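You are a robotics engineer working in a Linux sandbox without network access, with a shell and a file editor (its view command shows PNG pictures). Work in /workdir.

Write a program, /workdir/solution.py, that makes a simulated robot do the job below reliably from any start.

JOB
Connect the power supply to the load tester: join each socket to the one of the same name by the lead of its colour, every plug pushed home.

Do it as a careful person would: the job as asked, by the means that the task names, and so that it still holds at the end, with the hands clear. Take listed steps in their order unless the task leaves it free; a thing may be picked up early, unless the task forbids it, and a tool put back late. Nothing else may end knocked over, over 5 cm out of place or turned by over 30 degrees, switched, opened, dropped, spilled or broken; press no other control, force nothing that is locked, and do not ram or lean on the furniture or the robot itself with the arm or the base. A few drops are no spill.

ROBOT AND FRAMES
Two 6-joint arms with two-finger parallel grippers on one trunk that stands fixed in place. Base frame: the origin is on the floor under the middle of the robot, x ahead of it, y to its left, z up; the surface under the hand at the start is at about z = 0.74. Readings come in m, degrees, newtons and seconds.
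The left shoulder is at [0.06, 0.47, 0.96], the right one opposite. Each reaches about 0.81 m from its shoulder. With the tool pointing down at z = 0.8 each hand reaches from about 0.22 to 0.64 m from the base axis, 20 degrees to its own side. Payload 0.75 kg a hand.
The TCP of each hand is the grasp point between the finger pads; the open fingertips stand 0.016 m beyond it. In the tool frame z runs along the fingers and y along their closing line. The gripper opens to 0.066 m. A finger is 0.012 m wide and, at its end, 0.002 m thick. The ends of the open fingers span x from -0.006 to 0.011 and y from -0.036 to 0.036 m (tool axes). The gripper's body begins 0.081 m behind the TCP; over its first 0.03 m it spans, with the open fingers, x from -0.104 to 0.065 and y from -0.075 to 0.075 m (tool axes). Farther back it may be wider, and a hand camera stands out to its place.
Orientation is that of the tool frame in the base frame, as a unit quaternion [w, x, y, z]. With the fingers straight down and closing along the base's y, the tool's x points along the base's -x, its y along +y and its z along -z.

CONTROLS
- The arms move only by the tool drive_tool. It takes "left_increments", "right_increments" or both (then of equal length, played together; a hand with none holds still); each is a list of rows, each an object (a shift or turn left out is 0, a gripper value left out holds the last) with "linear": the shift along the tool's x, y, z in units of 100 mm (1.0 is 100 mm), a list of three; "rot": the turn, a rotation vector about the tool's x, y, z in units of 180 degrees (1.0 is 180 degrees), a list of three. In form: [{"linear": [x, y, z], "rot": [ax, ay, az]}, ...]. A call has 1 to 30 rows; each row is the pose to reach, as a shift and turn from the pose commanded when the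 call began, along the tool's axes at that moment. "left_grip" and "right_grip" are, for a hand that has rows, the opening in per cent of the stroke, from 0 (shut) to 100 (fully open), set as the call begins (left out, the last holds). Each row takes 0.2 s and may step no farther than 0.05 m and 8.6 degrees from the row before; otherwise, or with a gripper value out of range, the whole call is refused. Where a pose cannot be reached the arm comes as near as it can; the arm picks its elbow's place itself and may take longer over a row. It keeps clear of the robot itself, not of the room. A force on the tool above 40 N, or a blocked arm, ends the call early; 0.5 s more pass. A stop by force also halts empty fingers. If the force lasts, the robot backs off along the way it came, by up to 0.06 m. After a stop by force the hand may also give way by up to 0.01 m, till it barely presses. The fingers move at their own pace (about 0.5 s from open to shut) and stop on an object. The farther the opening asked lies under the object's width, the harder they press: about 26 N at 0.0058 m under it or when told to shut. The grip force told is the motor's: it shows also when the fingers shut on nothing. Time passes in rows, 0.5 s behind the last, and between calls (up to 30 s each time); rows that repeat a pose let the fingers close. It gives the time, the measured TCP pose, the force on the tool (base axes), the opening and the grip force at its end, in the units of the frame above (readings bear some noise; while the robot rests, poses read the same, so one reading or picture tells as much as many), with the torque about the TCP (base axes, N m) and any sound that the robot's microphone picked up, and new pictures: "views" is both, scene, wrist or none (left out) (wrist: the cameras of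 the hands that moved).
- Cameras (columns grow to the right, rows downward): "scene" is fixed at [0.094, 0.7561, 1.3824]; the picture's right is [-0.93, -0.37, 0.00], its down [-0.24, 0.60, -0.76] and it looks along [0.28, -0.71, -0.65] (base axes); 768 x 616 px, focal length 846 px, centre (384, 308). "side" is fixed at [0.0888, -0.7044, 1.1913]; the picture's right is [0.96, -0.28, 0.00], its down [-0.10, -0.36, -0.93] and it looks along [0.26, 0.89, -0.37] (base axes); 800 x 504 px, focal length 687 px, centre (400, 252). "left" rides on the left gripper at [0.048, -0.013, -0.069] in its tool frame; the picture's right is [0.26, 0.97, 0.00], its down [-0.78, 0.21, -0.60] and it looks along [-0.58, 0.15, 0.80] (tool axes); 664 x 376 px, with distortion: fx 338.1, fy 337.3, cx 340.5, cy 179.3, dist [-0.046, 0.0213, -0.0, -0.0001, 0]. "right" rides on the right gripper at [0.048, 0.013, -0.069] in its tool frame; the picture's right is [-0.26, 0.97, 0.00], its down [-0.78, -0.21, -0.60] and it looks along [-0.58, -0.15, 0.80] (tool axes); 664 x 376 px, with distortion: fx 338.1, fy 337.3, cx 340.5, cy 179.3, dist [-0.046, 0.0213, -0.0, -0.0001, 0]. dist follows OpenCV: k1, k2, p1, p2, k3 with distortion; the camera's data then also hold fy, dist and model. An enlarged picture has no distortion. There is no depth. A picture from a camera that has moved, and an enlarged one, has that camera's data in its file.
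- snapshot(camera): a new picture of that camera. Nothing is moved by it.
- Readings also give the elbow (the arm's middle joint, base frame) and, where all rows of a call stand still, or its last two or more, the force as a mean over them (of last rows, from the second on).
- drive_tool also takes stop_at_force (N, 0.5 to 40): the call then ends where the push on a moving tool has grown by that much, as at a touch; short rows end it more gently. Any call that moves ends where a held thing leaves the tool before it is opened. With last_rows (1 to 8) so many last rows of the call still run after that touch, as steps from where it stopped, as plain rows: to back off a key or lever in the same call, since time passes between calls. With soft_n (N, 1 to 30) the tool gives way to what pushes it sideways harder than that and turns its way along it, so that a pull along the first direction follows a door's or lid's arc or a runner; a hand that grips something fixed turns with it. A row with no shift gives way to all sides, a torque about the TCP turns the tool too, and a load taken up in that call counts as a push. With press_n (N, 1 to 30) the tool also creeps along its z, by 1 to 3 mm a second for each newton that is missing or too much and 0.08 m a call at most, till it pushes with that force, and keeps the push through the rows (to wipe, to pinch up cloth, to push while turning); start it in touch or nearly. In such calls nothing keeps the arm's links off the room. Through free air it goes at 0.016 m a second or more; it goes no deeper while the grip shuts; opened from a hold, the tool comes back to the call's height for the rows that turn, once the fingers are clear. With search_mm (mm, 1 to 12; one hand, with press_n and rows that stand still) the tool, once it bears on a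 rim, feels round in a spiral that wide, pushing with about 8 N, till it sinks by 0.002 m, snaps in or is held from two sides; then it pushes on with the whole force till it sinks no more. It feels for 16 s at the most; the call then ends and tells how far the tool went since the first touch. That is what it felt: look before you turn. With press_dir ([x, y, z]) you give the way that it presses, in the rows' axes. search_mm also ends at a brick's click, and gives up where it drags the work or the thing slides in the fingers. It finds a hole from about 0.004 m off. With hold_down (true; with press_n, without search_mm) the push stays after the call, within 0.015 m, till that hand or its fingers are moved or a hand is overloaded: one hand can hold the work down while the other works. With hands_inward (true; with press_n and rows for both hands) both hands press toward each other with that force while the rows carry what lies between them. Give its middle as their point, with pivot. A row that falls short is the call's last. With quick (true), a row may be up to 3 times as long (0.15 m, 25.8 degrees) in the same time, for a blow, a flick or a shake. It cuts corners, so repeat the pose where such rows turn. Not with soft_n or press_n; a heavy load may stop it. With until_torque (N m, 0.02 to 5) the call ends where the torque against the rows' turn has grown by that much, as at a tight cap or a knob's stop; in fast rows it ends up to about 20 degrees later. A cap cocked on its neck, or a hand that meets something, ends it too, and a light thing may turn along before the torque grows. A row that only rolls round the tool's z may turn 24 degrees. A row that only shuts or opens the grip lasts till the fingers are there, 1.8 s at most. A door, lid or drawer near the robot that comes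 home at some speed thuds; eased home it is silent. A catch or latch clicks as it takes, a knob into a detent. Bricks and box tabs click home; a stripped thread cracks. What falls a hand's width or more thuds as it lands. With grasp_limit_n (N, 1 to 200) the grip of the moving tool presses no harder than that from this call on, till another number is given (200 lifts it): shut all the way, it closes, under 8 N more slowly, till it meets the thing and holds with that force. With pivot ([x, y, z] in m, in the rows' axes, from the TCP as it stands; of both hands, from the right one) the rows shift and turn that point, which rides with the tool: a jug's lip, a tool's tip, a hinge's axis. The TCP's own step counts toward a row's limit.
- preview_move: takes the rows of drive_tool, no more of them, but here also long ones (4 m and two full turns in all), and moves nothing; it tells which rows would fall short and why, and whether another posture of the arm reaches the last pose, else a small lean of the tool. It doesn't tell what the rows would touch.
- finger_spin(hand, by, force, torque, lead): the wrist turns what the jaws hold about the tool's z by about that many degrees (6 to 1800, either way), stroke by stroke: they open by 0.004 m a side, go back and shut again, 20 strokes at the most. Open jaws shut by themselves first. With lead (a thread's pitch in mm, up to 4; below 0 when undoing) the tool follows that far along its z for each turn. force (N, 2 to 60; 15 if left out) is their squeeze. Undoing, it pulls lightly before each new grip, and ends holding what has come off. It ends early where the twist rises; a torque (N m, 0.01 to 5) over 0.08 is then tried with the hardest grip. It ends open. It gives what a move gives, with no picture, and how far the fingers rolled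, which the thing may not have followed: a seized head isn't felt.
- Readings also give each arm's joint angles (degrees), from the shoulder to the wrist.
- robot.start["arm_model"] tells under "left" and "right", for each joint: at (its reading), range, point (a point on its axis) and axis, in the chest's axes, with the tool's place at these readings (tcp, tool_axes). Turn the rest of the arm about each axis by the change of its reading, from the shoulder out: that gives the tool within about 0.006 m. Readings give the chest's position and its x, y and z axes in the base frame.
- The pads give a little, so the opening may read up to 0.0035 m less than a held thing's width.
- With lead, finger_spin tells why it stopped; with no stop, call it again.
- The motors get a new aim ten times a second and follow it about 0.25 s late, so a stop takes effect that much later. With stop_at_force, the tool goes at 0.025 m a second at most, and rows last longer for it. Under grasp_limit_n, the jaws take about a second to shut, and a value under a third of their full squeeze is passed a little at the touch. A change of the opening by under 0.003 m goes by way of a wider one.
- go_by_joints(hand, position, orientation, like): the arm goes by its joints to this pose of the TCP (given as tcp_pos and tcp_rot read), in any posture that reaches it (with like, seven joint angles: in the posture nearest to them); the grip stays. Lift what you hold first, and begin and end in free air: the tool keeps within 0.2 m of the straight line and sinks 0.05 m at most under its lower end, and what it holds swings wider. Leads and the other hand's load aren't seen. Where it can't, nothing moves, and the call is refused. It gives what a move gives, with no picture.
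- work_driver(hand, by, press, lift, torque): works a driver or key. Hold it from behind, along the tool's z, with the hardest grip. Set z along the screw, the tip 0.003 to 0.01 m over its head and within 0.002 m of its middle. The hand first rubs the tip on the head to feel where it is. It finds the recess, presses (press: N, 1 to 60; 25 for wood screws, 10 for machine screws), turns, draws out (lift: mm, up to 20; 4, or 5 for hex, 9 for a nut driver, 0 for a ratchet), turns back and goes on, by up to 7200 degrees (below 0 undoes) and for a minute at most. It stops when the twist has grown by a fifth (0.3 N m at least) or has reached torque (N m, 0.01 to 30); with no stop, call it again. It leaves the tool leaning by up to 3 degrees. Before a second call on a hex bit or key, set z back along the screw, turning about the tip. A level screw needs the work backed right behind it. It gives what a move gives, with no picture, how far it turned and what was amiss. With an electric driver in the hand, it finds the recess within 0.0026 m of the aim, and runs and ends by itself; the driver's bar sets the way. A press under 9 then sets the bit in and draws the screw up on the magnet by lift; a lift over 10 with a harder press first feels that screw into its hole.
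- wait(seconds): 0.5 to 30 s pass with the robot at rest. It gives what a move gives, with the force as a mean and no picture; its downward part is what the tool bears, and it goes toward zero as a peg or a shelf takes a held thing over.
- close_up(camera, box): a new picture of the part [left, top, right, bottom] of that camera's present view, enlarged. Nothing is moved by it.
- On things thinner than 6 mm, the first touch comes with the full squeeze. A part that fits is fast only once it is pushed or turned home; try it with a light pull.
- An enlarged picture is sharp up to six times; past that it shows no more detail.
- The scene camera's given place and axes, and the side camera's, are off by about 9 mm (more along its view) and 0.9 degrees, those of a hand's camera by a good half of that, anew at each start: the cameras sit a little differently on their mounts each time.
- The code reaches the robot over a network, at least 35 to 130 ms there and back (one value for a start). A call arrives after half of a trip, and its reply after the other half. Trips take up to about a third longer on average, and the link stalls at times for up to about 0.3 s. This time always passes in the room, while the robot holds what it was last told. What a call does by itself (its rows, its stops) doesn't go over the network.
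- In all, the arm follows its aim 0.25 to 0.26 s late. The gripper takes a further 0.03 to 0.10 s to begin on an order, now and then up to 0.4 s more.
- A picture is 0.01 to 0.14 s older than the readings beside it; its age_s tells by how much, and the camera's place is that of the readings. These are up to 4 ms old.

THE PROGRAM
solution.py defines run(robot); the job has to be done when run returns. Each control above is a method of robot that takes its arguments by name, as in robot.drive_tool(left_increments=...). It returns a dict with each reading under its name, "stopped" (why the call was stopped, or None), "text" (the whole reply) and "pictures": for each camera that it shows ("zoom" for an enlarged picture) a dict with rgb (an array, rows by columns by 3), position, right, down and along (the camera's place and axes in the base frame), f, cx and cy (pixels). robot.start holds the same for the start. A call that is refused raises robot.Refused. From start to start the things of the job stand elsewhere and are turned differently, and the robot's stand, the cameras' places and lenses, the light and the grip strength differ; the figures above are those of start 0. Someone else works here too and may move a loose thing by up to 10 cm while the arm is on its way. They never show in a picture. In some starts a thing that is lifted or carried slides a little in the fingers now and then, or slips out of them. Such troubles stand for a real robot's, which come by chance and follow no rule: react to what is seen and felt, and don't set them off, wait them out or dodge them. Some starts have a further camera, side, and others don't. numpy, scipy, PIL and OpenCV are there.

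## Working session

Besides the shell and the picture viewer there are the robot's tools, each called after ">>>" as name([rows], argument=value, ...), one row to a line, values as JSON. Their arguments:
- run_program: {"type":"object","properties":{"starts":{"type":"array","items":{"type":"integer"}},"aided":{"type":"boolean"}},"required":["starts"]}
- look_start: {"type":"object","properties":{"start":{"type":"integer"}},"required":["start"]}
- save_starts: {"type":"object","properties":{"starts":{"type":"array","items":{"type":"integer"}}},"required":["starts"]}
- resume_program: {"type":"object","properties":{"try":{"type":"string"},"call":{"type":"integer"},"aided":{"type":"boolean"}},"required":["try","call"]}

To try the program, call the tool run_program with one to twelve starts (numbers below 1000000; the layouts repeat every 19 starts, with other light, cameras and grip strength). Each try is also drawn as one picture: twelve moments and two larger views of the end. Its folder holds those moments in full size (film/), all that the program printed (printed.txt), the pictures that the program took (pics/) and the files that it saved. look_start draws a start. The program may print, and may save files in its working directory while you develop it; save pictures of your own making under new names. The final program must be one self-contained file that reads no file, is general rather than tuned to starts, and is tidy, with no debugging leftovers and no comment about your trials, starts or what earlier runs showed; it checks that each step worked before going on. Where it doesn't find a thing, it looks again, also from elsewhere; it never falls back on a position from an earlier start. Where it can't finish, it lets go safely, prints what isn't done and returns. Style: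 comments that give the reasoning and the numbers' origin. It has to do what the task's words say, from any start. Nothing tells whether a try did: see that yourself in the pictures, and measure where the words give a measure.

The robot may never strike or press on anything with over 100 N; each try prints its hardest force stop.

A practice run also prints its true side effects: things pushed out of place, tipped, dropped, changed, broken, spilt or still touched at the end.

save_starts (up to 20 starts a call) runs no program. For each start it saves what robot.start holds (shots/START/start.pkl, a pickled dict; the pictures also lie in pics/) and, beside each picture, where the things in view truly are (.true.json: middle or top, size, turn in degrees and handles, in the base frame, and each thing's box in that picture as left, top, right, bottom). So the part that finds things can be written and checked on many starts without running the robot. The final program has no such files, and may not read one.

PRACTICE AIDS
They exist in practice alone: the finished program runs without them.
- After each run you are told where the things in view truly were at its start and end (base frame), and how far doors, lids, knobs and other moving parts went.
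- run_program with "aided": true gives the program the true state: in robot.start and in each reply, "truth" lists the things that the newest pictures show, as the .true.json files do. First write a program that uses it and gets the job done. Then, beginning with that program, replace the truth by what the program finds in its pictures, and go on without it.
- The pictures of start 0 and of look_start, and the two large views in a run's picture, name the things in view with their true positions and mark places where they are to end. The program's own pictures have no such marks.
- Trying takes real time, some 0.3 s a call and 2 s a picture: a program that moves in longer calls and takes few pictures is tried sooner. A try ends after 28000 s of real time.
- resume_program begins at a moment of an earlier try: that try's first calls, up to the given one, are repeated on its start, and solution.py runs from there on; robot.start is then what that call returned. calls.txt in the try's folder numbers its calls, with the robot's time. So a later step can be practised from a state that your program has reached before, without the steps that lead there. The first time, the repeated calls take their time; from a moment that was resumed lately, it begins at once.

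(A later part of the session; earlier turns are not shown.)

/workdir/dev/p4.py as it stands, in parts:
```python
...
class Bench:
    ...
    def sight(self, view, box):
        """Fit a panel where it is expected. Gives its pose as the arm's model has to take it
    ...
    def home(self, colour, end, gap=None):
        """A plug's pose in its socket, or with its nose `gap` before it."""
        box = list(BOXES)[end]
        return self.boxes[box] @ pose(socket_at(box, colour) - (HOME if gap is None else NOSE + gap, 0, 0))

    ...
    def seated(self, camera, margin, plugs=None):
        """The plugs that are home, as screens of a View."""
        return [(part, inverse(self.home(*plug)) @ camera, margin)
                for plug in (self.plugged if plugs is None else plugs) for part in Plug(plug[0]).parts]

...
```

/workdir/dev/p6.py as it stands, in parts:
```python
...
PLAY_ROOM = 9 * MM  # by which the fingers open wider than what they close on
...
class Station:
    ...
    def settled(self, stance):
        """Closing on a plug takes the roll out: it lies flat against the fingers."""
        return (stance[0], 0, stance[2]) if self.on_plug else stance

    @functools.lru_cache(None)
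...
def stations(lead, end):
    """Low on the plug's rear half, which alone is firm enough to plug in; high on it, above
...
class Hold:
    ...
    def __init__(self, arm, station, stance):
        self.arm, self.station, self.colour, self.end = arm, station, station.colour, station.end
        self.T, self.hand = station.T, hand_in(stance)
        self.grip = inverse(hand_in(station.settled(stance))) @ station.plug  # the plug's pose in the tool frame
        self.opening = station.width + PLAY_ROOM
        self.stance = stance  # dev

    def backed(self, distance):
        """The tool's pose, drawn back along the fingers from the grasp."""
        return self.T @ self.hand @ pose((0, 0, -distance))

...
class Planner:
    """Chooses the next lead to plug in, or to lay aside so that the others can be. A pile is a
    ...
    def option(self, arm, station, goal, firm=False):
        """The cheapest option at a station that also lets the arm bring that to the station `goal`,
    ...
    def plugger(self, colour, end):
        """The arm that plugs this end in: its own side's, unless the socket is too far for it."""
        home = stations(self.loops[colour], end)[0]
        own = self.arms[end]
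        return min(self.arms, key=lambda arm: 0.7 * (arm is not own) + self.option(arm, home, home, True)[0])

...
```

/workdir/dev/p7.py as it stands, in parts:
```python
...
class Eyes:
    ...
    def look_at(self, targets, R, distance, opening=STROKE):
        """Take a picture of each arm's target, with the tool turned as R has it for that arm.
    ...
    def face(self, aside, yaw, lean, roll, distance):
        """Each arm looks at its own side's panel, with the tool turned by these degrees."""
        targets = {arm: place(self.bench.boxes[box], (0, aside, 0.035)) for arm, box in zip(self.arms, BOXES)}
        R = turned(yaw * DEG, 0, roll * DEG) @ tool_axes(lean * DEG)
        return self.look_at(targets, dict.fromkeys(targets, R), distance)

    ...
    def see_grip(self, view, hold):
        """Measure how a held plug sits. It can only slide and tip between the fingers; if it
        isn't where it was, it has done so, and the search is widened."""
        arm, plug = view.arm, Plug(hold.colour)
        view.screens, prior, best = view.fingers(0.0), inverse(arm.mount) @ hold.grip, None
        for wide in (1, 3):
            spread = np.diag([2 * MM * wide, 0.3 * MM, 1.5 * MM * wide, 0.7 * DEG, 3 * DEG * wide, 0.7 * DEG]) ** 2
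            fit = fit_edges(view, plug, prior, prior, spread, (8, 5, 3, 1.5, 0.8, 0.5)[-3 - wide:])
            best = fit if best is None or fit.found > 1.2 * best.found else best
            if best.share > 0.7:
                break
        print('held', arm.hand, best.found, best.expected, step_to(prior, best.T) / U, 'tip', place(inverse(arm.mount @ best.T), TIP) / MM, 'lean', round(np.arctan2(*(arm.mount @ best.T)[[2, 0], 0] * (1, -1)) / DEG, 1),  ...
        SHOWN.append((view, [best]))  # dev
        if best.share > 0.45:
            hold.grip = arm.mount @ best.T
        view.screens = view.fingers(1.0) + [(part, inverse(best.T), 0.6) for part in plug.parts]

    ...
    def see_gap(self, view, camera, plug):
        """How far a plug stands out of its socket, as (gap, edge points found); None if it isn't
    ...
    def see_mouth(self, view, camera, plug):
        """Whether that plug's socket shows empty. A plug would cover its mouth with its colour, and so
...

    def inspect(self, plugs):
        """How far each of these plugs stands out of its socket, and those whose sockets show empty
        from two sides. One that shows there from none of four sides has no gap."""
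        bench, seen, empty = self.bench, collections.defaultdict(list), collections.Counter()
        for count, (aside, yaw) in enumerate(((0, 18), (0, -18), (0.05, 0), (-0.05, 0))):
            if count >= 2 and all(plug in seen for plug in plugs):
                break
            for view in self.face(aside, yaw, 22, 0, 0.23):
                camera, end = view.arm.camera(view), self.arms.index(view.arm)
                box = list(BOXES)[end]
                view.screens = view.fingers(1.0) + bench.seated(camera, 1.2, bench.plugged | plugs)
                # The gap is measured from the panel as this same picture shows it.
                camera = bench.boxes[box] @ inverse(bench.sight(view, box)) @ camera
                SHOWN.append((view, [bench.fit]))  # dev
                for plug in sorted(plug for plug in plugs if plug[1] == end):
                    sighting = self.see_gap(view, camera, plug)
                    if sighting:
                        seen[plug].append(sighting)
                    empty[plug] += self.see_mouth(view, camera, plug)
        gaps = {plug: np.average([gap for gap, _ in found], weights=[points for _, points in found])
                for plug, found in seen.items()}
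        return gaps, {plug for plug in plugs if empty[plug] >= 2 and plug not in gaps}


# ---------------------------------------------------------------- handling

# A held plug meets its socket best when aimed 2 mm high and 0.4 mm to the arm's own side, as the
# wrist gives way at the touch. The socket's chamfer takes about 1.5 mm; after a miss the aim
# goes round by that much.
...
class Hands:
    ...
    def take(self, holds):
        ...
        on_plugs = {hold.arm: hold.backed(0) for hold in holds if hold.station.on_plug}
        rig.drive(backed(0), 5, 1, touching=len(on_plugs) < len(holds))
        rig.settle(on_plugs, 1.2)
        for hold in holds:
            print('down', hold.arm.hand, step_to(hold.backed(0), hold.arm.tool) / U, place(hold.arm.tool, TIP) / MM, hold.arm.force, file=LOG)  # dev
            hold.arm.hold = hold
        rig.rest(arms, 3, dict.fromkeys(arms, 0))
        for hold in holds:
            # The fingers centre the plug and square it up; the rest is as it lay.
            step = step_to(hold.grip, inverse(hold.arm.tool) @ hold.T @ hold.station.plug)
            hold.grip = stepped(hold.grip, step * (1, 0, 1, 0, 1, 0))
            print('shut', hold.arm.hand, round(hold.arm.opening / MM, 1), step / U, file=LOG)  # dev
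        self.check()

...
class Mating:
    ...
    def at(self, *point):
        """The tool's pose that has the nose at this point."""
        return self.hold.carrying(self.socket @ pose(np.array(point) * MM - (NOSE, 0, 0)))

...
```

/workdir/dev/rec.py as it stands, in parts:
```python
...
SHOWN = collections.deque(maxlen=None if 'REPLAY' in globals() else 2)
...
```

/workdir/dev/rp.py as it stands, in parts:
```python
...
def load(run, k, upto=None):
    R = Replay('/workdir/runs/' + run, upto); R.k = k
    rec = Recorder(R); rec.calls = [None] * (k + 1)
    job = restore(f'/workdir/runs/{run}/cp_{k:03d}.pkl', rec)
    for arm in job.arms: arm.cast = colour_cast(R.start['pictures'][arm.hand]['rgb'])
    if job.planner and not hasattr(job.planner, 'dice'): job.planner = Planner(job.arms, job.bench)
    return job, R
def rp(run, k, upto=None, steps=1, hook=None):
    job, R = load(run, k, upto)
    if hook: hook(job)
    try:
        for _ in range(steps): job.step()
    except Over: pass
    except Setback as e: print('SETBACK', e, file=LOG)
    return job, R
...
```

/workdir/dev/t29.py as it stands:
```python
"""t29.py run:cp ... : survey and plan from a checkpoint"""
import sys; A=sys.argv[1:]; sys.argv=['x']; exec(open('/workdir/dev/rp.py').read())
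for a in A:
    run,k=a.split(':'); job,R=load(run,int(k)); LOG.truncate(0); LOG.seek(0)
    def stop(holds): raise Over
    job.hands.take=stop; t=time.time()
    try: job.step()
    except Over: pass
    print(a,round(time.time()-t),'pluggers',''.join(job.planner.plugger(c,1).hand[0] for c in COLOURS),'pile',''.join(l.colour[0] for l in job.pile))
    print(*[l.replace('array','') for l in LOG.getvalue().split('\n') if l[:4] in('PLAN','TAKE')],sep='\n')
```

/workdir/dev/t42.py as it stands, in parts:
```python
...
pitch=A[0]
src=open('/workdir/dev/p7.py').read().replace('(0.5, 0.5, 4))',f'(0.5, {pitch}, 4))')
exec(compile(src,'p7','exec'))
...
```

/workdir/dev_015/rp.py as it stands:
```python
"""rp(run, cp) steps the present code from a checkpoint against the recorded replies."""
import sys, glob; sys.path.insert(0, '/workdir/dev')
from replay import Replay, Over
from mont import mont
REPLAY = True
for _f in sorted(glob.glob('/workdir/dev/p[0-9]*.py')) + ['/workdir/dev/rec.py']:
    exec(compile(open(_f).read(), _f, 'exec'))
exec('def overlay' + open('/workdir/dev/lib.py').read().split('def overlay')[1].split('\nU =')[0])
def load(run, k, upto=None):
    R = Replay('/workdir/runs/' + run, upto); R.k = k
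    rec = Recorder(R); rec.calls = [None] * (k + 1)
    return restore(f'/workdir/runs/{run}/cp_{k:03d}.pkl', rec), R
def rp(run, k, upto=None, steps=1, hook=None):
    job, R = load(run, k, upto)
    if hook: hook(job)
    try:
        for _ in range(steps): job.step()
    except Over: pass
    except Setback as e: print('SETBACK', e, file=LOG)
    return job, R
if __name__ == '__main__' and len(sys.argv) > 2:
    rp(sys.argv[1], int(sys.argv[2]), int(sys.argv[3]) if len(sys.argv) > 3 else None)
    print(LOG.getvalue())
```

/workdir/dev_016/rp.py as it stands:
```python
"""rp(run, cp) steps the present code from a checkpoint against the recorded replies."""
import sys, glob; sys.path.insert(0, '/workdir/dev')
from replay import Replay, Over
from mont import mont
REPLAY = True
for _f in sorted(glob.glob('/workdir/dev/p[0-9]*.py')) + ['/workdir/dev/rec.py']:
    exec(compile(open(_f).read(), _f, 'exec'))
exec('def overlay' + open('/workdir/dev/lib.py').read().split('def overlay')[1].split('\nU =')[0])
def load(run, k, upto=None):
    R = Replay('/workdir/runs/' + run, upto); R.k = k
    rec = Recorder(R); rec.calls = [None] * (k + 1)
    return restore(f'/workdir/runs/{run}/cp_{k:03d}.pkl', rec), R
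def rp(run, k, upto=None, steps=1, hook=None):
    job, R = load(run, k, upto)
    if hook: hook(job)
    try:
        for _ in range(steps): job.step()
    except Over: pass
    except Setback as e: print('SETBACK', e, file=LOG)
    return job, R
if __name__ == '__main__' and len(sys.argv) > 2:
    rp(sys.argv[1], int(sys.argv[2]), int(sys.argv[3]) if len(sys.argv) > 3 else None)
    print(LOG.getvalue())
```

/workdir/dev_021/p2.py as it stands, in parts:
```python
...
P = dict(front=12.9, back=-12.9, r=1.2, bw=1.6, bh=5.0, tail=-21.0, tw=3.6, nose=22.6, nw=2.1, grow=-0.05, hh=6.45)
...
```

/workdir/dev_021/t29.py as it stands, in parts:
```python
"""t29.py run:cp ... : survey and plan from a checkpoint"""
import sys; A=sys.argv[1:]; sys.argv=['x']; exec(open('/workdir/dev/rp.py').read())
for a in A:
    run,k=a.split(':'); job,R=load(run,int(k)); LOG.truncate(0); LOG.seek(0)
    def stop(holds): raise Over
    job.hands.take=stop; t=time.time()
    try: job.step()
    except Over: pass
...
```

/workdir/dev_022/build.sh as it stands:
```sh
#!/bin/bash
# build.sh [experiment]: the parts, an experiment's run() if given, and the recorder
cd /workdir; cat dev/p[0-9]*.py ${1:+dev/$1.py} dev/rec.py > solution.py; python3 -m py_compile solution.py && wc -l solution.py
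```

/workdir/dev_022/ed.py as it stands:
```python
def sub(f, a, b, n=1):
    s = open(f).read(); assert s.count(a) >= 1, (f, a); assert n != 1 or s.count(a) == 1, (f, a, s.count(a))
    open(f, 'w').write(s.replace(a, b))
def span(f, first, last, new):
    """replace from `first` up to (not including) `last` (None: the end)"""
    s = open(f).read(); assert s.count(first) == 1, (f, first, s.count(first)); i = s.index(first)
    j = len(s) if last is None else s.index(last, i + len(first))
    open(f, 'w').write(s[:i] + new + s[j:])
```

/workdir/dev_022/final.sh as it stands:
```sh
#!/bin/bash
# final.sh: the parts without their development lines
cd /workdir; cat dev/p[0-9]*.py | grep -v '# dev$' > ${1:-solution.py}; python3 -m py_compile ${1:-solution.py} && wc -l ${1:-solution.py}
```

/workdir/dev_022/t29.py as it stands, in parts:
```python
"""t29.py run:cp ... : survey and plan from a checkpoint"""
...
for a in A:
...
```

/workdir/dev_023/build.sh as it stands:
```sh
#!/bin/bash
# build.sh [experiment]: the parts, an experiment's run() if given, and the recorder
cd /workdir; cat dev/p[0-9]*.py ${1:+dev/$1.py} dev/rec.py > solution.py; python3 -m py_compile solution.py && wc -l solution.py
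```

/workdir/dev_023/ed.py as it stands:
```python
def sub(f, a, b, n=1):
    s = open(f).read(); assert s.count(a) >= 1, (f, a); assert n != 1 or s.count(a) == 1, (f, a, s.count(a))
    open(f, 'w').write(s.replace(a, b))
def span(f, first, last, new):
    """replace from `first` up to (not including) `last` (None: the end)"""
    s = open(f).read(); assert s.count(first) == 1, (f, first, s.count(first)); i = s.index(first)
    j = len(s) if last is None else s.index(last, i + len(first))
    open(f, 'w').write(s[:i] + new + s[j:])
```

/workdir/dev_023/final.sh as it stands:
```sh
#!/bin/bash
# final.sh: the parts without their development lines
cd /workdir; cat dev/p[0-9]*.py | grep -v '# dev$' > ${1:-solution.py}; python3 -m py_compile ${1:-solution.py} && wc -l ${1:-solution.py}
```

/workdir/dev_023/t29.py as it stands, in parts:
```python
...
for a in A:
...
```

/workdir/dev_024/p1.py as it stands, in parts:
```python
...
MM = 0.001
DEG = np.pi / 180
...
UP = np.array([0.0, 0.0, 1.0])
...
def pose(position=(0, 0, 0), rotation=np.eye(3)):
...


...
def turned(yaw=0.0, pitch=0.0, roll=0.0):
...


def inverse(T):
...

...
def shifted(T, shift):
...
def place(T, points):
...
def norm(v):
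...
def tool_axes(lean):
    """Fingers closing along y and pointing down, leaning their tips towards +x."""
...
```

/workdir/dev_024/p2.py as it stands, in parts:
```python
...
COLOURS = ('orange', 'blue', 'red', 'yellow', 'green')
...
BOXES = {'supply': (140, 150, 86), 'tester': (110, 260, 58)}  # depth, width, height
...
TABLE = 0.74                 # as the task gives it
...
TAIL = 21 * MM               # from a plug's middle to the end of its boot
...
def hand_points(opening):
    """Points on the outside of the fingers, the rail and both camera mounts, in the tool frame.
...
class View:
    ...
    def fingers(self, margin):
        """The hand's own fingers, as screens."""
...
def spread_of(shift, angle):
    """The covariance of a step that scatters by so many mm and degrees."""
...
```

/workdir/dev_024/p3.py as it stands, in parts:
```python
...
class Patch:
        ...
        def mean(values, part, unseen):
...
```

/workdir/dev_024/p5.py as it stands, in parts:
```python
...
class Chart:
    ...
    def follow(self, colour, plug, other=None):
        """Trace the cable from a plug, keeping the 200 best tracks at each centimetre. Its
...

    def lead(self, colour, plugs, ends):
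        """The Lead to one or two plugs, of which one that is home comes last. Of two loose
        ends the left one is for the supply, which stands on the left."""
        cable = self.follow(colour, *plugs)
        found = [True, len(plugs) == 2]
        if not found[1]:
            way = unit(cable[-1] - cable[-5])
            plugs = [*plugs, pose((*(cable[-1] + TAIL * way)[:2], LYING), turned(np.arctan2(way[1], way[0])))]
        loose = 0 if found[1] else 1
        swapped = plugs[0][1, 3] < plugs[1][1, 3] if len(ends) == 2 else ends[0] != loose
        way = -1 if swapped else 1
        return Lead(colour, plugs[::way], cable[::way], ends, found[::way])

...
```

```bash
cd /workdir; grep -n "def hand_points" -B2 -A22 dev/p2.py; sed -n 10,40p dev/p2.py; grep -n "def socket_at" -A6 dev/p2.py; sed -n 1,52p dev/p3.py
```

```text
164-
165-@functools.lru_cache(None)
166:def hand_points(opening):
167-    """Points on the outside of the fingers, the rail and both camera mounts, in the tool frame.
168-    The body's extent is the one that the task gives."""
169-    fingers = Fingers(opening, 65).solids
170-    points = [(1 - k) * solid.corners[:4] + k * solid.corners[4:] for solid in fingers for k in np.linspace(0, 1, 7)]
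171-    rail = itertools.product((-22, 22), np.linspace(-75, 75, 16), (-72, -95))
172-    front = itertools.product(np.linspace(-104, -30, 5), (-22, 22), [-81])
173-    rear = itertools.product((40, 65), (-25, 25), (-57, -81))
174-    return np.concatenate(points + [np.array([*rail, *front, *rear]) * MM])
175-
176-
177-# ---------------------------------------------------------------- pictures
178-
179-def colour_scores(rgb):
180-    """For each pixel and each of COLOURS, 0 to 1: how surely it has that colour. The last
181-    score is darkness, as a logarithm, so that its steps don't depend on the exposure."""
182-    hsv = cv2.cvtColor(np.float32(rgb) / 255, cv2.COLOR_RGB2HSV)
183-    # The cream noses are saturated by up to a quarter, and in near black the hue is only grain.
184-    vivid = np.clip((hsv[..., 1] - 0.24) / 0.16, 0, 1) * np.clip((hsv[..., 1] * hsv[..., 2] - 0.04) / 0.04, 0, 1)
185-    scores = []
186-    for colour in COLOURS:
187-        hue, spread = HUES[colour]
188-        off = np.abs((hsv[..., 0] - hue + 180) % 360 - 180)
HUES = {'red': (1, 11), 'orange': (23, 9), 'yellow': (49, 14), 'green': (131, 23), 'blue': (222, 17)}
# A box's frame: on the table under the middle of its panel, x into the box.
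BOXES = {'supply': (140, 150, 86), 'tester': (110, 260, 58)}  # depth, width, height
SOCKETS = {  # y and z in that frame
    'supply': {'orange': (46.7, 26.0), 'blue': (-6.0, 26.0), 'red': (-52.6, 26.0),
               'yellow': (14.3, 62.2), 'green': (-30.3, 62.2)},
    'tester': {'orange': (98.8, 27.0), 'yellow': (42.2, 27.0), 'blue': (-6.4, 27.0),
               'green': (-52.9, 27.0), 'red': (-103.5, 27.0)}}
# The plugs, and the coloured frames round the sockets: a frame is wider than its plug by FRAME_RIM.
WIDTH = {'orange': 42.4, 'blue': 17.2, 'red': 25.6, 'yellow': 21.4, 'green': 13.0}
NOSE_HEIGHT = {c: 6.0 if c == 'red' else 9.6 for c in COLOURS}
FRAME_HEIGHT = {c: 16.7 if c == 'red' else 20.4 for c in COLOURS}
FRAME_RIM = 6.6
# From here on in metres.
TABLE = 0.74                 # as the task gives it
CABLE, RADIUS = 0.4, 3 * MM  # the cable's length between the boots, and its radius
TAIL = 21 * MM               # from a plug's middle to the end of its boot
NOSE = 22.6 * MM             # from a plug's middle to the end of its nose
HOME = 12.9 * MM             # from a plug's middle to the panel, when it is home
LYING = TABLE + 6.5 * MM     # the height of a lying plug's middle


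def socket_at(box, colour):
    return np.array([0.0, *SOCKETS[box][colour]]) * MM


class Solid:
    """A convex body between two rectangles that stand across one axis. Each rectangle
    is given as its place on that axis and its ranges on the other two, in mm."""

    def __init__(self, axis, first, second):
32:def socket_at(box, colour):
33-    return np.array([0.0, *SOCKETS[box][colour]]) * MM
34-
35-
36-class Solid:
37-    """A convex body between two rectangles that stand across one axis. Each rectangle
38-    is given as its place on that axis and its ranges on the other two, in mm."""


def plug_patches(view, camera, colour, level):
    """Patches of a lead's colour that are thicker than its cable, each as the point where
    the ray through its middle meets that level. The cable's radius is 3 mm and the thinnest
    plug's half width 6.5 mm; the threshold lies between them."""
    mask = np.uint8(colour_scores(view.rgb)[..., COLOURS.index(colour)] > 0.45)
    mask = cv2.morphologyEx(mask, cv2.MORPH_CLOSE, np.ones((3, 3), np.uint8))
    radius = cv2.distanceTransform(mask, cv2.DIST_L2, 5) - 0.5
    rows, columns = np.nonzero(radius > 2)
    rays = view.rays(np.c_[columns, rows])
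    far = (level - camera[2, 3]) / np.minimum(rays @ camera[2, :3], -1e-3)
    thick = (radius[rows, columns] * far * rays[:, 2] ** 1.5 / view.f[0] > 4.4 * MM) & (far < 1.0)
    core = np.zeros_like(mask)
    core[rows[thick], columns[thick]] = 1
    labels = cv2.connectedComponents(core)[1][rows, columns]
    return [place(camera, (rays * far[:, None])[labels == k].mean(0)) for k in np.unique(labels[thick])]


class Patch:
    """The pixels about a place in a picture, to compare a plug's looks with."""

    def __init__(self, view, middle, colour):
        across = unit(np.cross(middle, (0, 1, 0)))
        # Wide enough for a plug with its stub of cable, however it is turned.
        grid = np.stack(np.meshgrid(*[np.arange(-33, 34, 1.75) * MM] * 2), -1).reshape(-1, 2)
        points = middle + grid @ [across, np.cross(unit(middle), across)]
        self.points = points[view.shows(points)]
        rgb = sample(view.rgb, view.project(np.r_[self.points, [middle]])[None])
        self.tint = colour_scores(rgb)[0, :-1, colour]
        self.light = rgb[0, :-1].max(-1)

    def likeness(self, plug, T):
        """0 to 1: body and cable coloured, nothing of that colour round them, the boot
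        darker than the nose."""
        back = inverse(T)
        points = place(back, self.points)
        entries = np.array([part.entry(back[:3, 3], points) for part in plug.parts])
        label = np.where(entries.min(0) < np.inf, entries.argmin(0), 4)
        body, stub, boot, nose = (label == k for k in range(4))

        def mean(values, part, unseen):
            return (values[part].sum() + unseen) / (part.sum() + 1)

        stray = self.tint[~(body | stub)].sum() / (body.sum() + 20)
        usual = mean(self.light, body, 100)
        contrast = (mean(self.light, nose, 0.7 * usual) - mean(self.light, boot, 0.7 * usual)) / usual
        # The weights add up to 1 for a perfect plug. Only the contrast tells its front from its back.
        return (0.5 * (mean(self.tint, body, 0) - stray) + 0.2 * mean(self.tint, stub, 0.5)
                + 0.6 * np.clip(contrast, -0.5, 0.5))
```

```bash
cd /workdir; export OMP_NUM_THREADS=1 OPENBLAS_NUM_THREADS=1; cat > dev/t48.py <<'E'
import sys; sys.argv=['x']; exec(open('/workdir/dev/rp.py').read())
import os
for d in sorted(glob.glob('/workdir/runs/031_*')+glob.glob('/workdir/runs/026_*')):
    run=os.path.basename(d); k=int(sorted(glob.glob(d+'/cp_*'))[2][-7:-4]); job,R=load(run,k); P=Planner(job.arms,job.bench)
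    out=[]
    for c in ('orange','red'):
        for e in (0,1):
            arm=P.plugger(c,e); home=stations(P.loops[c],e)[0]; o=P.option(arm,home,home,True)
            out.append(f'{c[0]}{e}:{arm.hand[0]} {o[0]:.2f} {o[3][:2]}')
    print(run,int(run.split('start')[1])%19,np.round(job.bench.boxes['tester'][:2,3],2)*100,*out)
E
python3 dev/t48.py > /tmp/before.txt; python3 - <<'E'
import sys; sys.path.insert(0,'dev')
from ed import *
f='dev/p6.py'
sub(f,'''        """Closing on a plug takes the roll out: it lies flat against the fingers."""
        return (stance[0], 0, stance[2]) if self.on_plug else stance
''','''        """Closing on a plug takes the roll out: it lies flat against the fingers. One that is
        more than about twice as wide as high wedges between them as it is."""
        return (stance[0], 0, stance[2]) if self.on_plug and self.width < 24 * MM else stance
''')
sub(f,'''        self.opening = station.width + PLAY_ROOM
        self.stance''','''        self.opening = station.width + PLAY_ROOM
        # Rolled, one open finger meets the table first. Aimed 3.5 mm deep, it presses with up to 20 N,
        # and the hand sinks as it shuts.
        lowest = place(self.T @ self.hand, hand_points(round(self.opening, 3)))[:, 2].min()
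        self.hand = shifted(self.hand, max(TABLE - 3.5 * MM - lowest, 0) * UP)
        self.stance''')
f='dev/p7.py'
sub(f,'''            spread = np.diag([2 * MM * wide, 0.3 * MM, 1.5 * MM * wide, 0.7 * DEG, 3 * DEG * wide, 0.7 * DEG]) ** 2
''','''            spread = spread_of((2 * wide, 0.3, 1.5 * wide), (0.7 * wide, 3 * wide, 0.7))
''')
sub(f,"It can only slide and tip between the fingers; if it\n        isn't where it was, it has done so, and the search is widened.","It can only slide, tip and wedge between the fingers; if it\n        isn't where it was, it has done so, and the search is widened.")
sub(f,'''            # The fingers centre the plug and square it up; the rest is as it lay.''','''            # The fingers centre the plug and turn it their way; the rest is as it lay.''')
span(f,'''    def inspect(self, plugs):''','''        gaps = {plug: np.average''','''    def inspect(self, plugs):
        """How far each of these plugs stands out of its socket, and those whose sockets show empty
        from two sides. One that shows there from none of four sides has no gap."""
        bench, seen, empty = self.bench, collections.defaultdict(list), collections.Counter()

        def study(view, end):
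            camera, box = view.arm.camera(view), list(BOXES)[end]
            view.screens = view.fingers(1.0) + bench.seated(camera, 1.2, bench.plugged | plugs)
            # The gap is measured from the panel as this same picture shows it.
            camera = bench.boxes[box] @ inverse(bench.sight(view, box)) @ camera
            SHOWN.append((view, [bench.fit]))  # dev
            for plug in sorted(plug for plug in plugs if plug[1] == end):
                sighting = self.see_gap(view, camera, plug)
                if sighting:
                    seen[plug].append(sighting)
                empty[plug] += self.see_mouth(view, camera, plug)

        for yaw in (18, -18):
            for view in self.face(0, yaw, 22, 0, 0.23):
                study(view, self.arms.index(view.arm))
        # A finger may hide a plug in both of those pictures. Then the nearer arm looks straight at it.
        for plug, yaw in itertools.product(sorted(plugs), (10, -10)):
            target = bench.home(*plug)[:3, 3]
            arm = min(self.arms, key=lambda arm: norm(arm.chain.shoulder - target))
            if plug not in seen:
                for view in self.look_at({arm: target}, {arm: turned(yaw * DEG) @ tool_axes(22 * DEG)}, 0.2):
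                    study(view, plug[1])
''')
f='dev/p5.py'
sub(f,'''    def lead(self, colour, plugs, ends):
''','''    def faced(self, colour, plug):
        """A plug, turned round if its cable shows before its nose rather than behind its boot.
        With another lead across it, its two ends can look alike."""
        layer, other = self.scores[..., COLOURS.index(colour)], plug @ pose(rotation=turned(np.pi))
        stub = np.array([[(-x, y, 0) for y in range(-6, 7, 2)] for x in range(5, 40, 5)]) * MM - (TAIL, 0, 0)
        behind, before = (self.at(layer, place(T, stub)[..., :2]).max(1).mean() for T in (plug, other))
        return other if before > behind + 0.4 else plug

    def lead(self, colour, plugs, ends):
''')
sub(f,'''        cable = self.follow(colour, *plugs)
''','''        plugs = [self.faced(colour, plug) for plug in plugs]
        cable = self.follow(colour, *plugs)
''')
E
grep -n "def spread_of" -A5 dev/p2.py; python3 dev/t48.py > /tmp/after.txt; cat /tmp/before.txt; diff /tmp/before.txt /tmp/after.txt | grep '^>'
```

```text
328:def spread_of(shift, angle):
329-    """The covariance of a step that scatters by so many mm and degrees."""
330-    return np.diag(np.r_[np.ones(3) * shift * MM, np.ones(3) * angle * DEG] ** 2)
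331-
332-
333-def frame_blobs(view):
026_start1005 17 [ 47. -17.] o0:l 0.00 (24, 0) o1:r 0.00 (24, 0) r0:l 0.00 (24, 0) r1:r 0.00 (24, 0)
026_start1010 3 [47. -8.] o0:l 0.00 (24, 0) o1:r 0.21 (35, 0) r0:l 0.00 (24, 0) r1:r 0.00 (24, 0)
026_start1011 4 [52. -8.] o0:l 0.00 (24, 0) o1:l 0.12 (35, 0) r0:l 0.00 (24, 0) r1:r 0.00 (24, 0)
026_start1013 6 [ 48. -17.] o0:l 0.00 (24, 0) o1:r 0.00 (24, 0) r0:l 0.00 (24, 0) r1:r 0.00 (24, 0)
026_start1020 13 [ 47. -12.] o0:l 0.00 (24, 0) o1:r 0.00 (24, 0) r0:l 0.00 (24, 0) r1:r 0.00 (24, 0)
026_start1026 0 [48. -3.] o0:l 0.00 (24, 0) o1:l 0.00 (24, 0) r0:l 0.00 (24, 0) r1:r 0.00 (24, 0)
026_start1031 5 [47. -8.] o0:l 0.00 (24, 0) o1:r 0.25 (35, 6) r0:l 0.00 (24, 0) r1:r 0.00 (24, 0)
026_start1039 13 [ 47. -12.] o0:l 0.00 (24, 0) o1:r 0.00 (24, 0) r0:l 0.00 (24, 0) r1:r 0.00 (24, 0)
026_start1040 14 [52. -7.] o0:l 0.00 (24, 0) o1:l 0.07 (35, 0) r0:l 0.00 (24, 0) r1:r 0.00 (24, 0)
026_start1041 15 [48.  2.] o0:l 0.00 (24, 0) o1:l 0.00 (24, 0) r0:l 0.00 (24, 0) r1:r 0.00 (24, 0)
026_start41 3 [47. -8.] o0:l 0.00 (24, 0) o1:r 0.21 (35, 0) r0:l 0.00 (24, 0) r1:r 0.00 (24, 0)
026_start51 13 [ 47. -12.] o0:l 0.00 (24, 0) o1:r 0.00 (24, 0) r0:l 0.00 (24, 0) r1:r 0.00 (24, 0)
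031_start2014 0 [47. -3.] o0:l 0.00 (24, 0) o1:l 0.00 (24, 0) r0:l 0.00 (24, 0) r1:r 0.00 (24, 0)
031_start2015 1 [53. -8.] o0:l 0.00 (24, 0) o1:l 0.14 (35, 0) r0:l 0.00 (24, 0) r1:r 0.00 (24, 0)
031_start2016 2 [52. -7.] o0:l 0.00 (24, 0) o1:l 0.14 (35, 0) r0:l 0.00 (24, 0) r1:r 0.00 (24, 0)
031_start2017 3 [47. -8.] o0:l 0.00 (24, 0) o1:r 0.21 (35, 6) r0:l 0.00 (24, 0) r1:r 0.00 (24, 0)
031_start2018 4 [52. -8.] o0:l 0.00 (24, 0) o1:l 0.11 (35, 0) r0:l 0.00 (24, 0) r1:r 0.00 (24, 0)
031_start2019 5 [48. -8.] o0:l 0.00 (24, 0) o1:r 0.26 (35, 6) r0:l 0.00 (24, 0) r1:r 0.00 (24, 0)
031_start2020 6 [ 48. -17.] o0:l 0.00 (24, 0) o1:r 0.00 (24, 0) r0:l 0.00 (24, 0) r1:r 0.00 (24, 0)
031_start2021 7 [53.  2.] o0:l 0.00 (24, 0) o1:l 0.00 (24, 0) r0:l 0.00 (24, 0) r1:r 0.00 (24, 0)
031_start2023 9 [48. -7.] o0:l 0.00 (24, 0) o1:r 0.27 (35, 6) r0:l 0.00 (24, 0) r1:r 0.00 (24, 0)
031_start2027 13 [ 47. -12.] o0:l 0.00 (24, 0) o1:r 0.00 (24, 0) r0:l 0.00 (24, 0) r1:r 0.00 (24, 0)
031_start2029 15 [48.  2.] o0:l 0.00 (24, 0) o1:l 0.00 (24, 0) r0:l 0.00 (24, 0) r1:r 0.00 (24, 0)
031_start2031 17 [ 47. -18.] o0:l 0.00 (24, 0) o1:r 0.00 (24, 0) r0:l 0.00 (24, 0) r1:r 0.00 (24, 0)
> 026_start1010 3 [47. -8.] o0:l 0.00 (24, 0) o1:r 0.08 (24, 6) r0:l 0.00 (24, 0) r1:r 0.00 (24, 0)
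> 026_start1011 4 [52. -8.] o0:l 0.00 (24, 0) o1:r 0.68 (35, 6) r0:l 0.00 (24, 0) r1:r 0.00 (24, 0)
> 026_start1031 5 [47. -8.] o0:l 0.00 (24, 0) o1:r 0.10 (30, 6) r0:l 0.00 (24, 0) r1:r 0.00 (24, 0)
> 026_start1040 14 [52. -7.] o0:l 0.00 (24, 0) o1:r 0.67 (35, 6) r0:l 0.00 (24, 0) r1:r 0.00 (24, 0)
> 026_start41 3 [47. -8.] o0:l 0.00 (24, 0) o1:r 0.07 (24, 6) r0:l 0.00 (24, 0) r1:r 0.00 (24, 0)
> 031_start2015 1 [53. -8.] o0:l 0.00 (24, 0) o1:r 0.70 (35, 6) r0:l 0.00 (24, 0) r1:r 0.00 (24, 0)
> 031_start2016 2 [52. -7.] o0:l 0.00 (24, 0) o1:r 0.69 (35, 6) r0:l 0.00 (24, 0) r1:r 0.00 (24, 0)
> 031_start2017 3 [47. -8.] o0:l 0.00 (24, 0) o1:r 0.10 (30, 6) r0:l 0.00 (24, 0) r1:r 0.00 (24, 0)
> 031_start2018 4 [52. -8.] o0:l 0.00 (24, 0) o1:r 0.69 (35, 6) r0:l 0.00 (24, 0) r1:r 0.00 (24, 0)
> 031_start2019 5 [48. -8.] o0:l 0.00 (24, 0) o1:r 0.10 (30, 6) r0:l 0.00 (24, 0) r1:r 0.00 (24, 0)
> 031_start2023 9 [48. -7.] o0:l 0.00 (24, 0) o1:r 0.10 (30, 6) r0:l 0.00 (24, 0) r1:r 0.00 (24, 0)
```

```bash
cd /workdir; export OMP_NUM_THREADS=1 OPENBLAS_NUM_THREADS=1; cat > dev/t48.py <<'E'
import sys; sys.argv=['x']; exec(open('/workdir/dev/rp.py').read())
import os
for d in sorted(glob.glob('/workdir/runs/031_*')+glob.glob('/workdir/runs/026_*')+glob.glob('/workdir/runs/021_*')+glob.glob('/workdir/runs/022_*')):
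    run=os.path.basename(d); k=int(sorted(glob.glob(d+'/cp_*'))[2][-7:-4])
    try: job,R=load(run,k)
    except Exception as e: print(run,e); continue
    P=Planner(job.arms,job.bench)
    out=[]
    for c in COLOURS:
        for e in (0,1):
            home=stations(P.loops[c],e)[0]; own,other=[P.option(job.arms[k],home,home,True) for k in (e,1-e)]
            if own[0]>0.05: out.append(f'{c[0]}{e}: {own[0]:.2f} {own[3][:2]} / {other[0]:.2f};')
    print(int(run.split('start')[1])%19,np.round(job.bench.boxes['tester'][:2,3],2)*100,*out)
E
python3 dev/t48.py | sort -n
```

```text
1 [53. -8.] o1: 0.75 (35, 6) / 0.10;
5 [47. -8.] o1: 0.10 (30, 6) / 0.00;
7 [52.  2.] o1: 10.00 (24, 0) / 0.00; b1: 10.00 (24, 0) / 0.21; y1: 10.00 (24, 0) / 0.00;
9 [48. -8.] o1: 0.10 (30, 6) / 0.00;
10 [47. -7.] o1: 0.10 (30, 6) / 0.00;
12 [52. -3.] o1: 10.00 (24, 0) / 0.00; y1: 0.52 (35, 6) / 0.13;Traceback (most recent call last):
  File "/workdir/dev/t48.py", line 4, in <module>
    run=os.path.basename(d); k=int(sorted(glob.glob(d+'/cp_*'))[2][-7:-4])
                                   ~~~~~~~~~~~~~~~~~~~~~~~~~~~~^^^
IndexError: list index out of range
```

```bash
cd /workdir; export OMP_NUM_THREADS=1 OPENBLAS_NUM_THREADS=1; sed -i "s#run=os.path.basename(d); k=int(sorted(glob.glob(d+'/cp_\*'))\[2\]\[-7:-4\])#run=os.path.basename(d); k=int((sorted(glob.glob(d+'/cp_*'))+['cp_000.pkl']*3)[2][-7:-4])#" dev/t48.py; python3 dev/t48.py 2>&1 | sort -n | uniq | cut -c1-150
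```

```text
0 [47. -3.] o1: 10.00 (24, 0) / 0.00; y1: 0.20 (35, 0) / 0.00;
0 [48. -3.] o1: 10.00 (24, 0) / 0.00; y1: 0.20 (35, 0) / 0.00;
1 [53. -8.] o1: 0.70 (35, 6) / 0.10;
1 [53. -8.] o1: 0.75 (35, 6) / 0.10;
2 [52. -7.] o1: 0.69 (35, 6) / 0.10;
3 [47. -8.] o1: 0.07 (24, 6) / 0.00;
3 [47. -8.] o1: 0.08 (24, 6) / 0.00;
3 [47. -8.] o1: 0.10 (30, 6) / 0.00;
4 [52. -8.] o1: 0.68 (35, 6) / 0.08;
4 [52. -8.] o1: 0.69 (35, 6) / 0.07;
5 [47. -8.] o1: 0.10 (30, 6) / 0.00;
5 [48. -8.] o1: 0.10 (30, 6) / 0.00;
6 [ 48. -17.]
7 [52.  2.] o1: 10.00 (24, 0) / 0.00; b1: 10.00 (24, 0) / 0.21; y1: 10.00 (24, 0) / 0.00;
7 [53.  2.] o1: 10.00 (24, 0) / 0.00; b1: 10.00 (24, 0) / 0.22; y1: 10.00 (24, 0) / 0.00;
9 [48. -7.] o1: 0.10 (30, 6) / 0.00;
9 [48. -8.] o1: 0.10 (30, 6) / 0.00;
10 [47. -7.] o1: 0.10 (30, 6) / 0.00;
12 [52. -3.] o1: 10.00 (24, 0) / 0.00; y1: 0.52 (35, 6) / 0.13;
13 [ 47. -12.]
14 [52. -7.] o1: 0.67 (35, 6) / 0.07;
15 [48.  2.] o1: 10.00 (24, 0) / 0.00; b1: 0.13 (35, 0) / 0.00; y1: 10.00 (24, 0) / 0.00;
17 [ 47. -17.]
17 [ 47. -18.]
022_start38 [Errno 2] No such file or directory: '/workdir/runs/022_start38/calls.pkl'
022_start41 [Errno 2] No such file or directory: '/workdir/runs/022_start41/calls.pkl'
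022_start42 [Errno 2] No such file or directory: '/workdir/runs/022_start42/calls.pkl'
022_start43 [Errno 2] No such file or directory: '/workdir/runs/022_start43/calls.pkl'
022_start45 [Errno 2] No such file or directory: '/workdir/runs/022_start45/calls.pkl'
022_start51 [Errno 2] No such file or directory: '/workdir/runs/022_start51/calls.pkl'
```

```bash
cd /workdir; export OMP_NUM_THREADS=1 OPENBLAS_NUM_THREADS=1; python3 - <<'E'
import sys; sys.path.insert(0,'dev')
from ed import *
sub('dev/p6.py','''        """The arm that plugs this end in: its own side's, unless the socket is too far for it."""''','''        """The arm that plugs this end in: its own side's, unless that would be within a few degrees
        of a joint's end there."""''')
sub('dev/p6.py','0.7 * (arm is not own)','0.3 * (arm is not own)')
E
ls runs/031_start2018/cp_* runs/031_start2023/cp_* | tr '\n' ' ' | sed 's#runs/031_start##g'; (timeout 560 python3 dev/t29.py 031_start2018:52 031_start2018:91 031_start2018:96 2>&1 | tail -20) & (timeout 560 python3 dev/t29.py 031_start2023:185 031_start2023:243 2>&1 | tail -12); wait
```

```text
2018/cp_000.pkl 2018/cp_033.pkl 2018/cp_051.pkl 2018/cp_090.pkl 2018/cp_096.pkl 2018/cp_102.pkl 2018/cp_108.pkl 2018/cp_114.pkl 2018/cp_134.pkl 2018/cp_154.pkl 2018/cp_194.pkl 2018/cp_234.pkl 2018/cp_252.pkl 2018/cp_271.pkl 2018/cp_299.pkl 2018/cp_327.pkl 2018/cp_369.pkl 2023/cp_000.pkl 2023/cp_035.pkl 2023/cp_052.pkl 2023/cp_068.pkl 2023/cp_106.pkl 2023/cp_143.pkl 2023/cp_184.pkl 2023/cp_238.pkl 2023/cp_243.pkl 2023/cp_267.pkl 2023/cp_272.pkl 2023/cp_304.pkl 2023/cp_311.pkl 2023/cp_360.pkl 2023/cp_365.pkl 2023/cp_397.pkl 2023/cp_404.pkl 2023/cp_427.pkl 2023/cp_432.pkl 2023/cp_464.pkl 2023/cp_471.pkl 2023/cp_509.pkl 2023/cp_549.pkl Traceback (most recent call last):
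  File "/workdir/dev/t29.py", line 4, in <module>
    run,k=a.split(':'); job,R=load(run,int(k)); LOG.truncate(0); LOG.seek(0)
                              ~~~~^^^^^^^^^^^^
  File "<string>", line 13, in load
  File "/workdir/dev/rec.py", line 61, in restore
    return Loader(open(path, 'rb')).load()
                  ~~~~^^^^^^^^^^^^
FileNotFoundError: [Errno 2] No such file or directory: '/workdir/runs/031_start2023/cp_185.pkl'
Traceback (most recent call last):
  File "/workdir/dev/t29.py", line 4, in <module>
    run,k=a.split(':'); job,R=load(run,int(k)); LOG.truncate(0); LOG.seek(0)
                              ~~~~^^^^^^^^^^^^
  File "<string>", line 13, in load
  File "/workdir/dev/rec.py", line 61, in restore
    return Loader(open(path, 'rb')).load()
                  ~~~~^^^^^^^^^^^^
FileNotFoundError: [Errno 2] No such file or directory: '/workdir/runs/031_start2018/cp_052.pkl'
```

```bash
cd /workdir; export OMP_NUM_THREADS=1 OPENBLAS_NUM_THREADS=1; (timeout 570 python3 dev/t29.py 031_start2018:51 031_start2018:90 2>&1 | tail -20) & (timeout 570 python3 dev/t29.py 031_start2023:184 031_start2023:243 2>&1 | tail -12); wait
```

```text
031_start2023:184 25 pluggers rrrrr pile oy
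PLAN o> 2.18 o> o y [283.  212.2]
TAKE left 0.18 plug [2. 0. 2.] (12, 6, 0) right 0.07 plug [2. 0. 2.] (24, -6, 0)
031_start2023:243 16 pluggers rrrrr pile yo
PLAN o+ 0.9 o y None
TAKE right 0.39 plug [2. 0. 2.] (35, 0, 0)
031_start2018:51 36 pluggers lrrrr pile ogbry
PLAN y> 4.84 y> r b> g> b g o y [295.  271.5]
TAKE left 0.00 plug [2. 0. 2.] (24, 0, 0) right 0.00 plug [2. 0. 2.] (24, 0, 0)
031_start2018:90 36 pluggers lrrrr pile ogby
PLAN y> 4.91 y> b> g> b g o y [295.  211.5]
TAKE left 0.00 plug [2. 0. 2.] (24, 0, 0) right 0.00 plug [2. 0. 2.] (24, 0, 0)
```

```bash
cd /workdir; mkdir -p dev_025; cp dev/p[0-9].py dev_025/; bash dev/final.sh /tmp/final.py; python3 dev/lint.py /tmp/final.py; bash dev/build.sh
```

```text
2268 /tmp/final.py
unused globals []
attrs never read []
methods never used []
unused in edges {'eye'}
109 """One arm's kinematics, from the model that the robot gives at the start."""
2034 LOW, TAUT = 0.02, 3 * MM  # the same two for a lead that runs under a loop: a lying plug is 13 mm high
2420 solution.py
```

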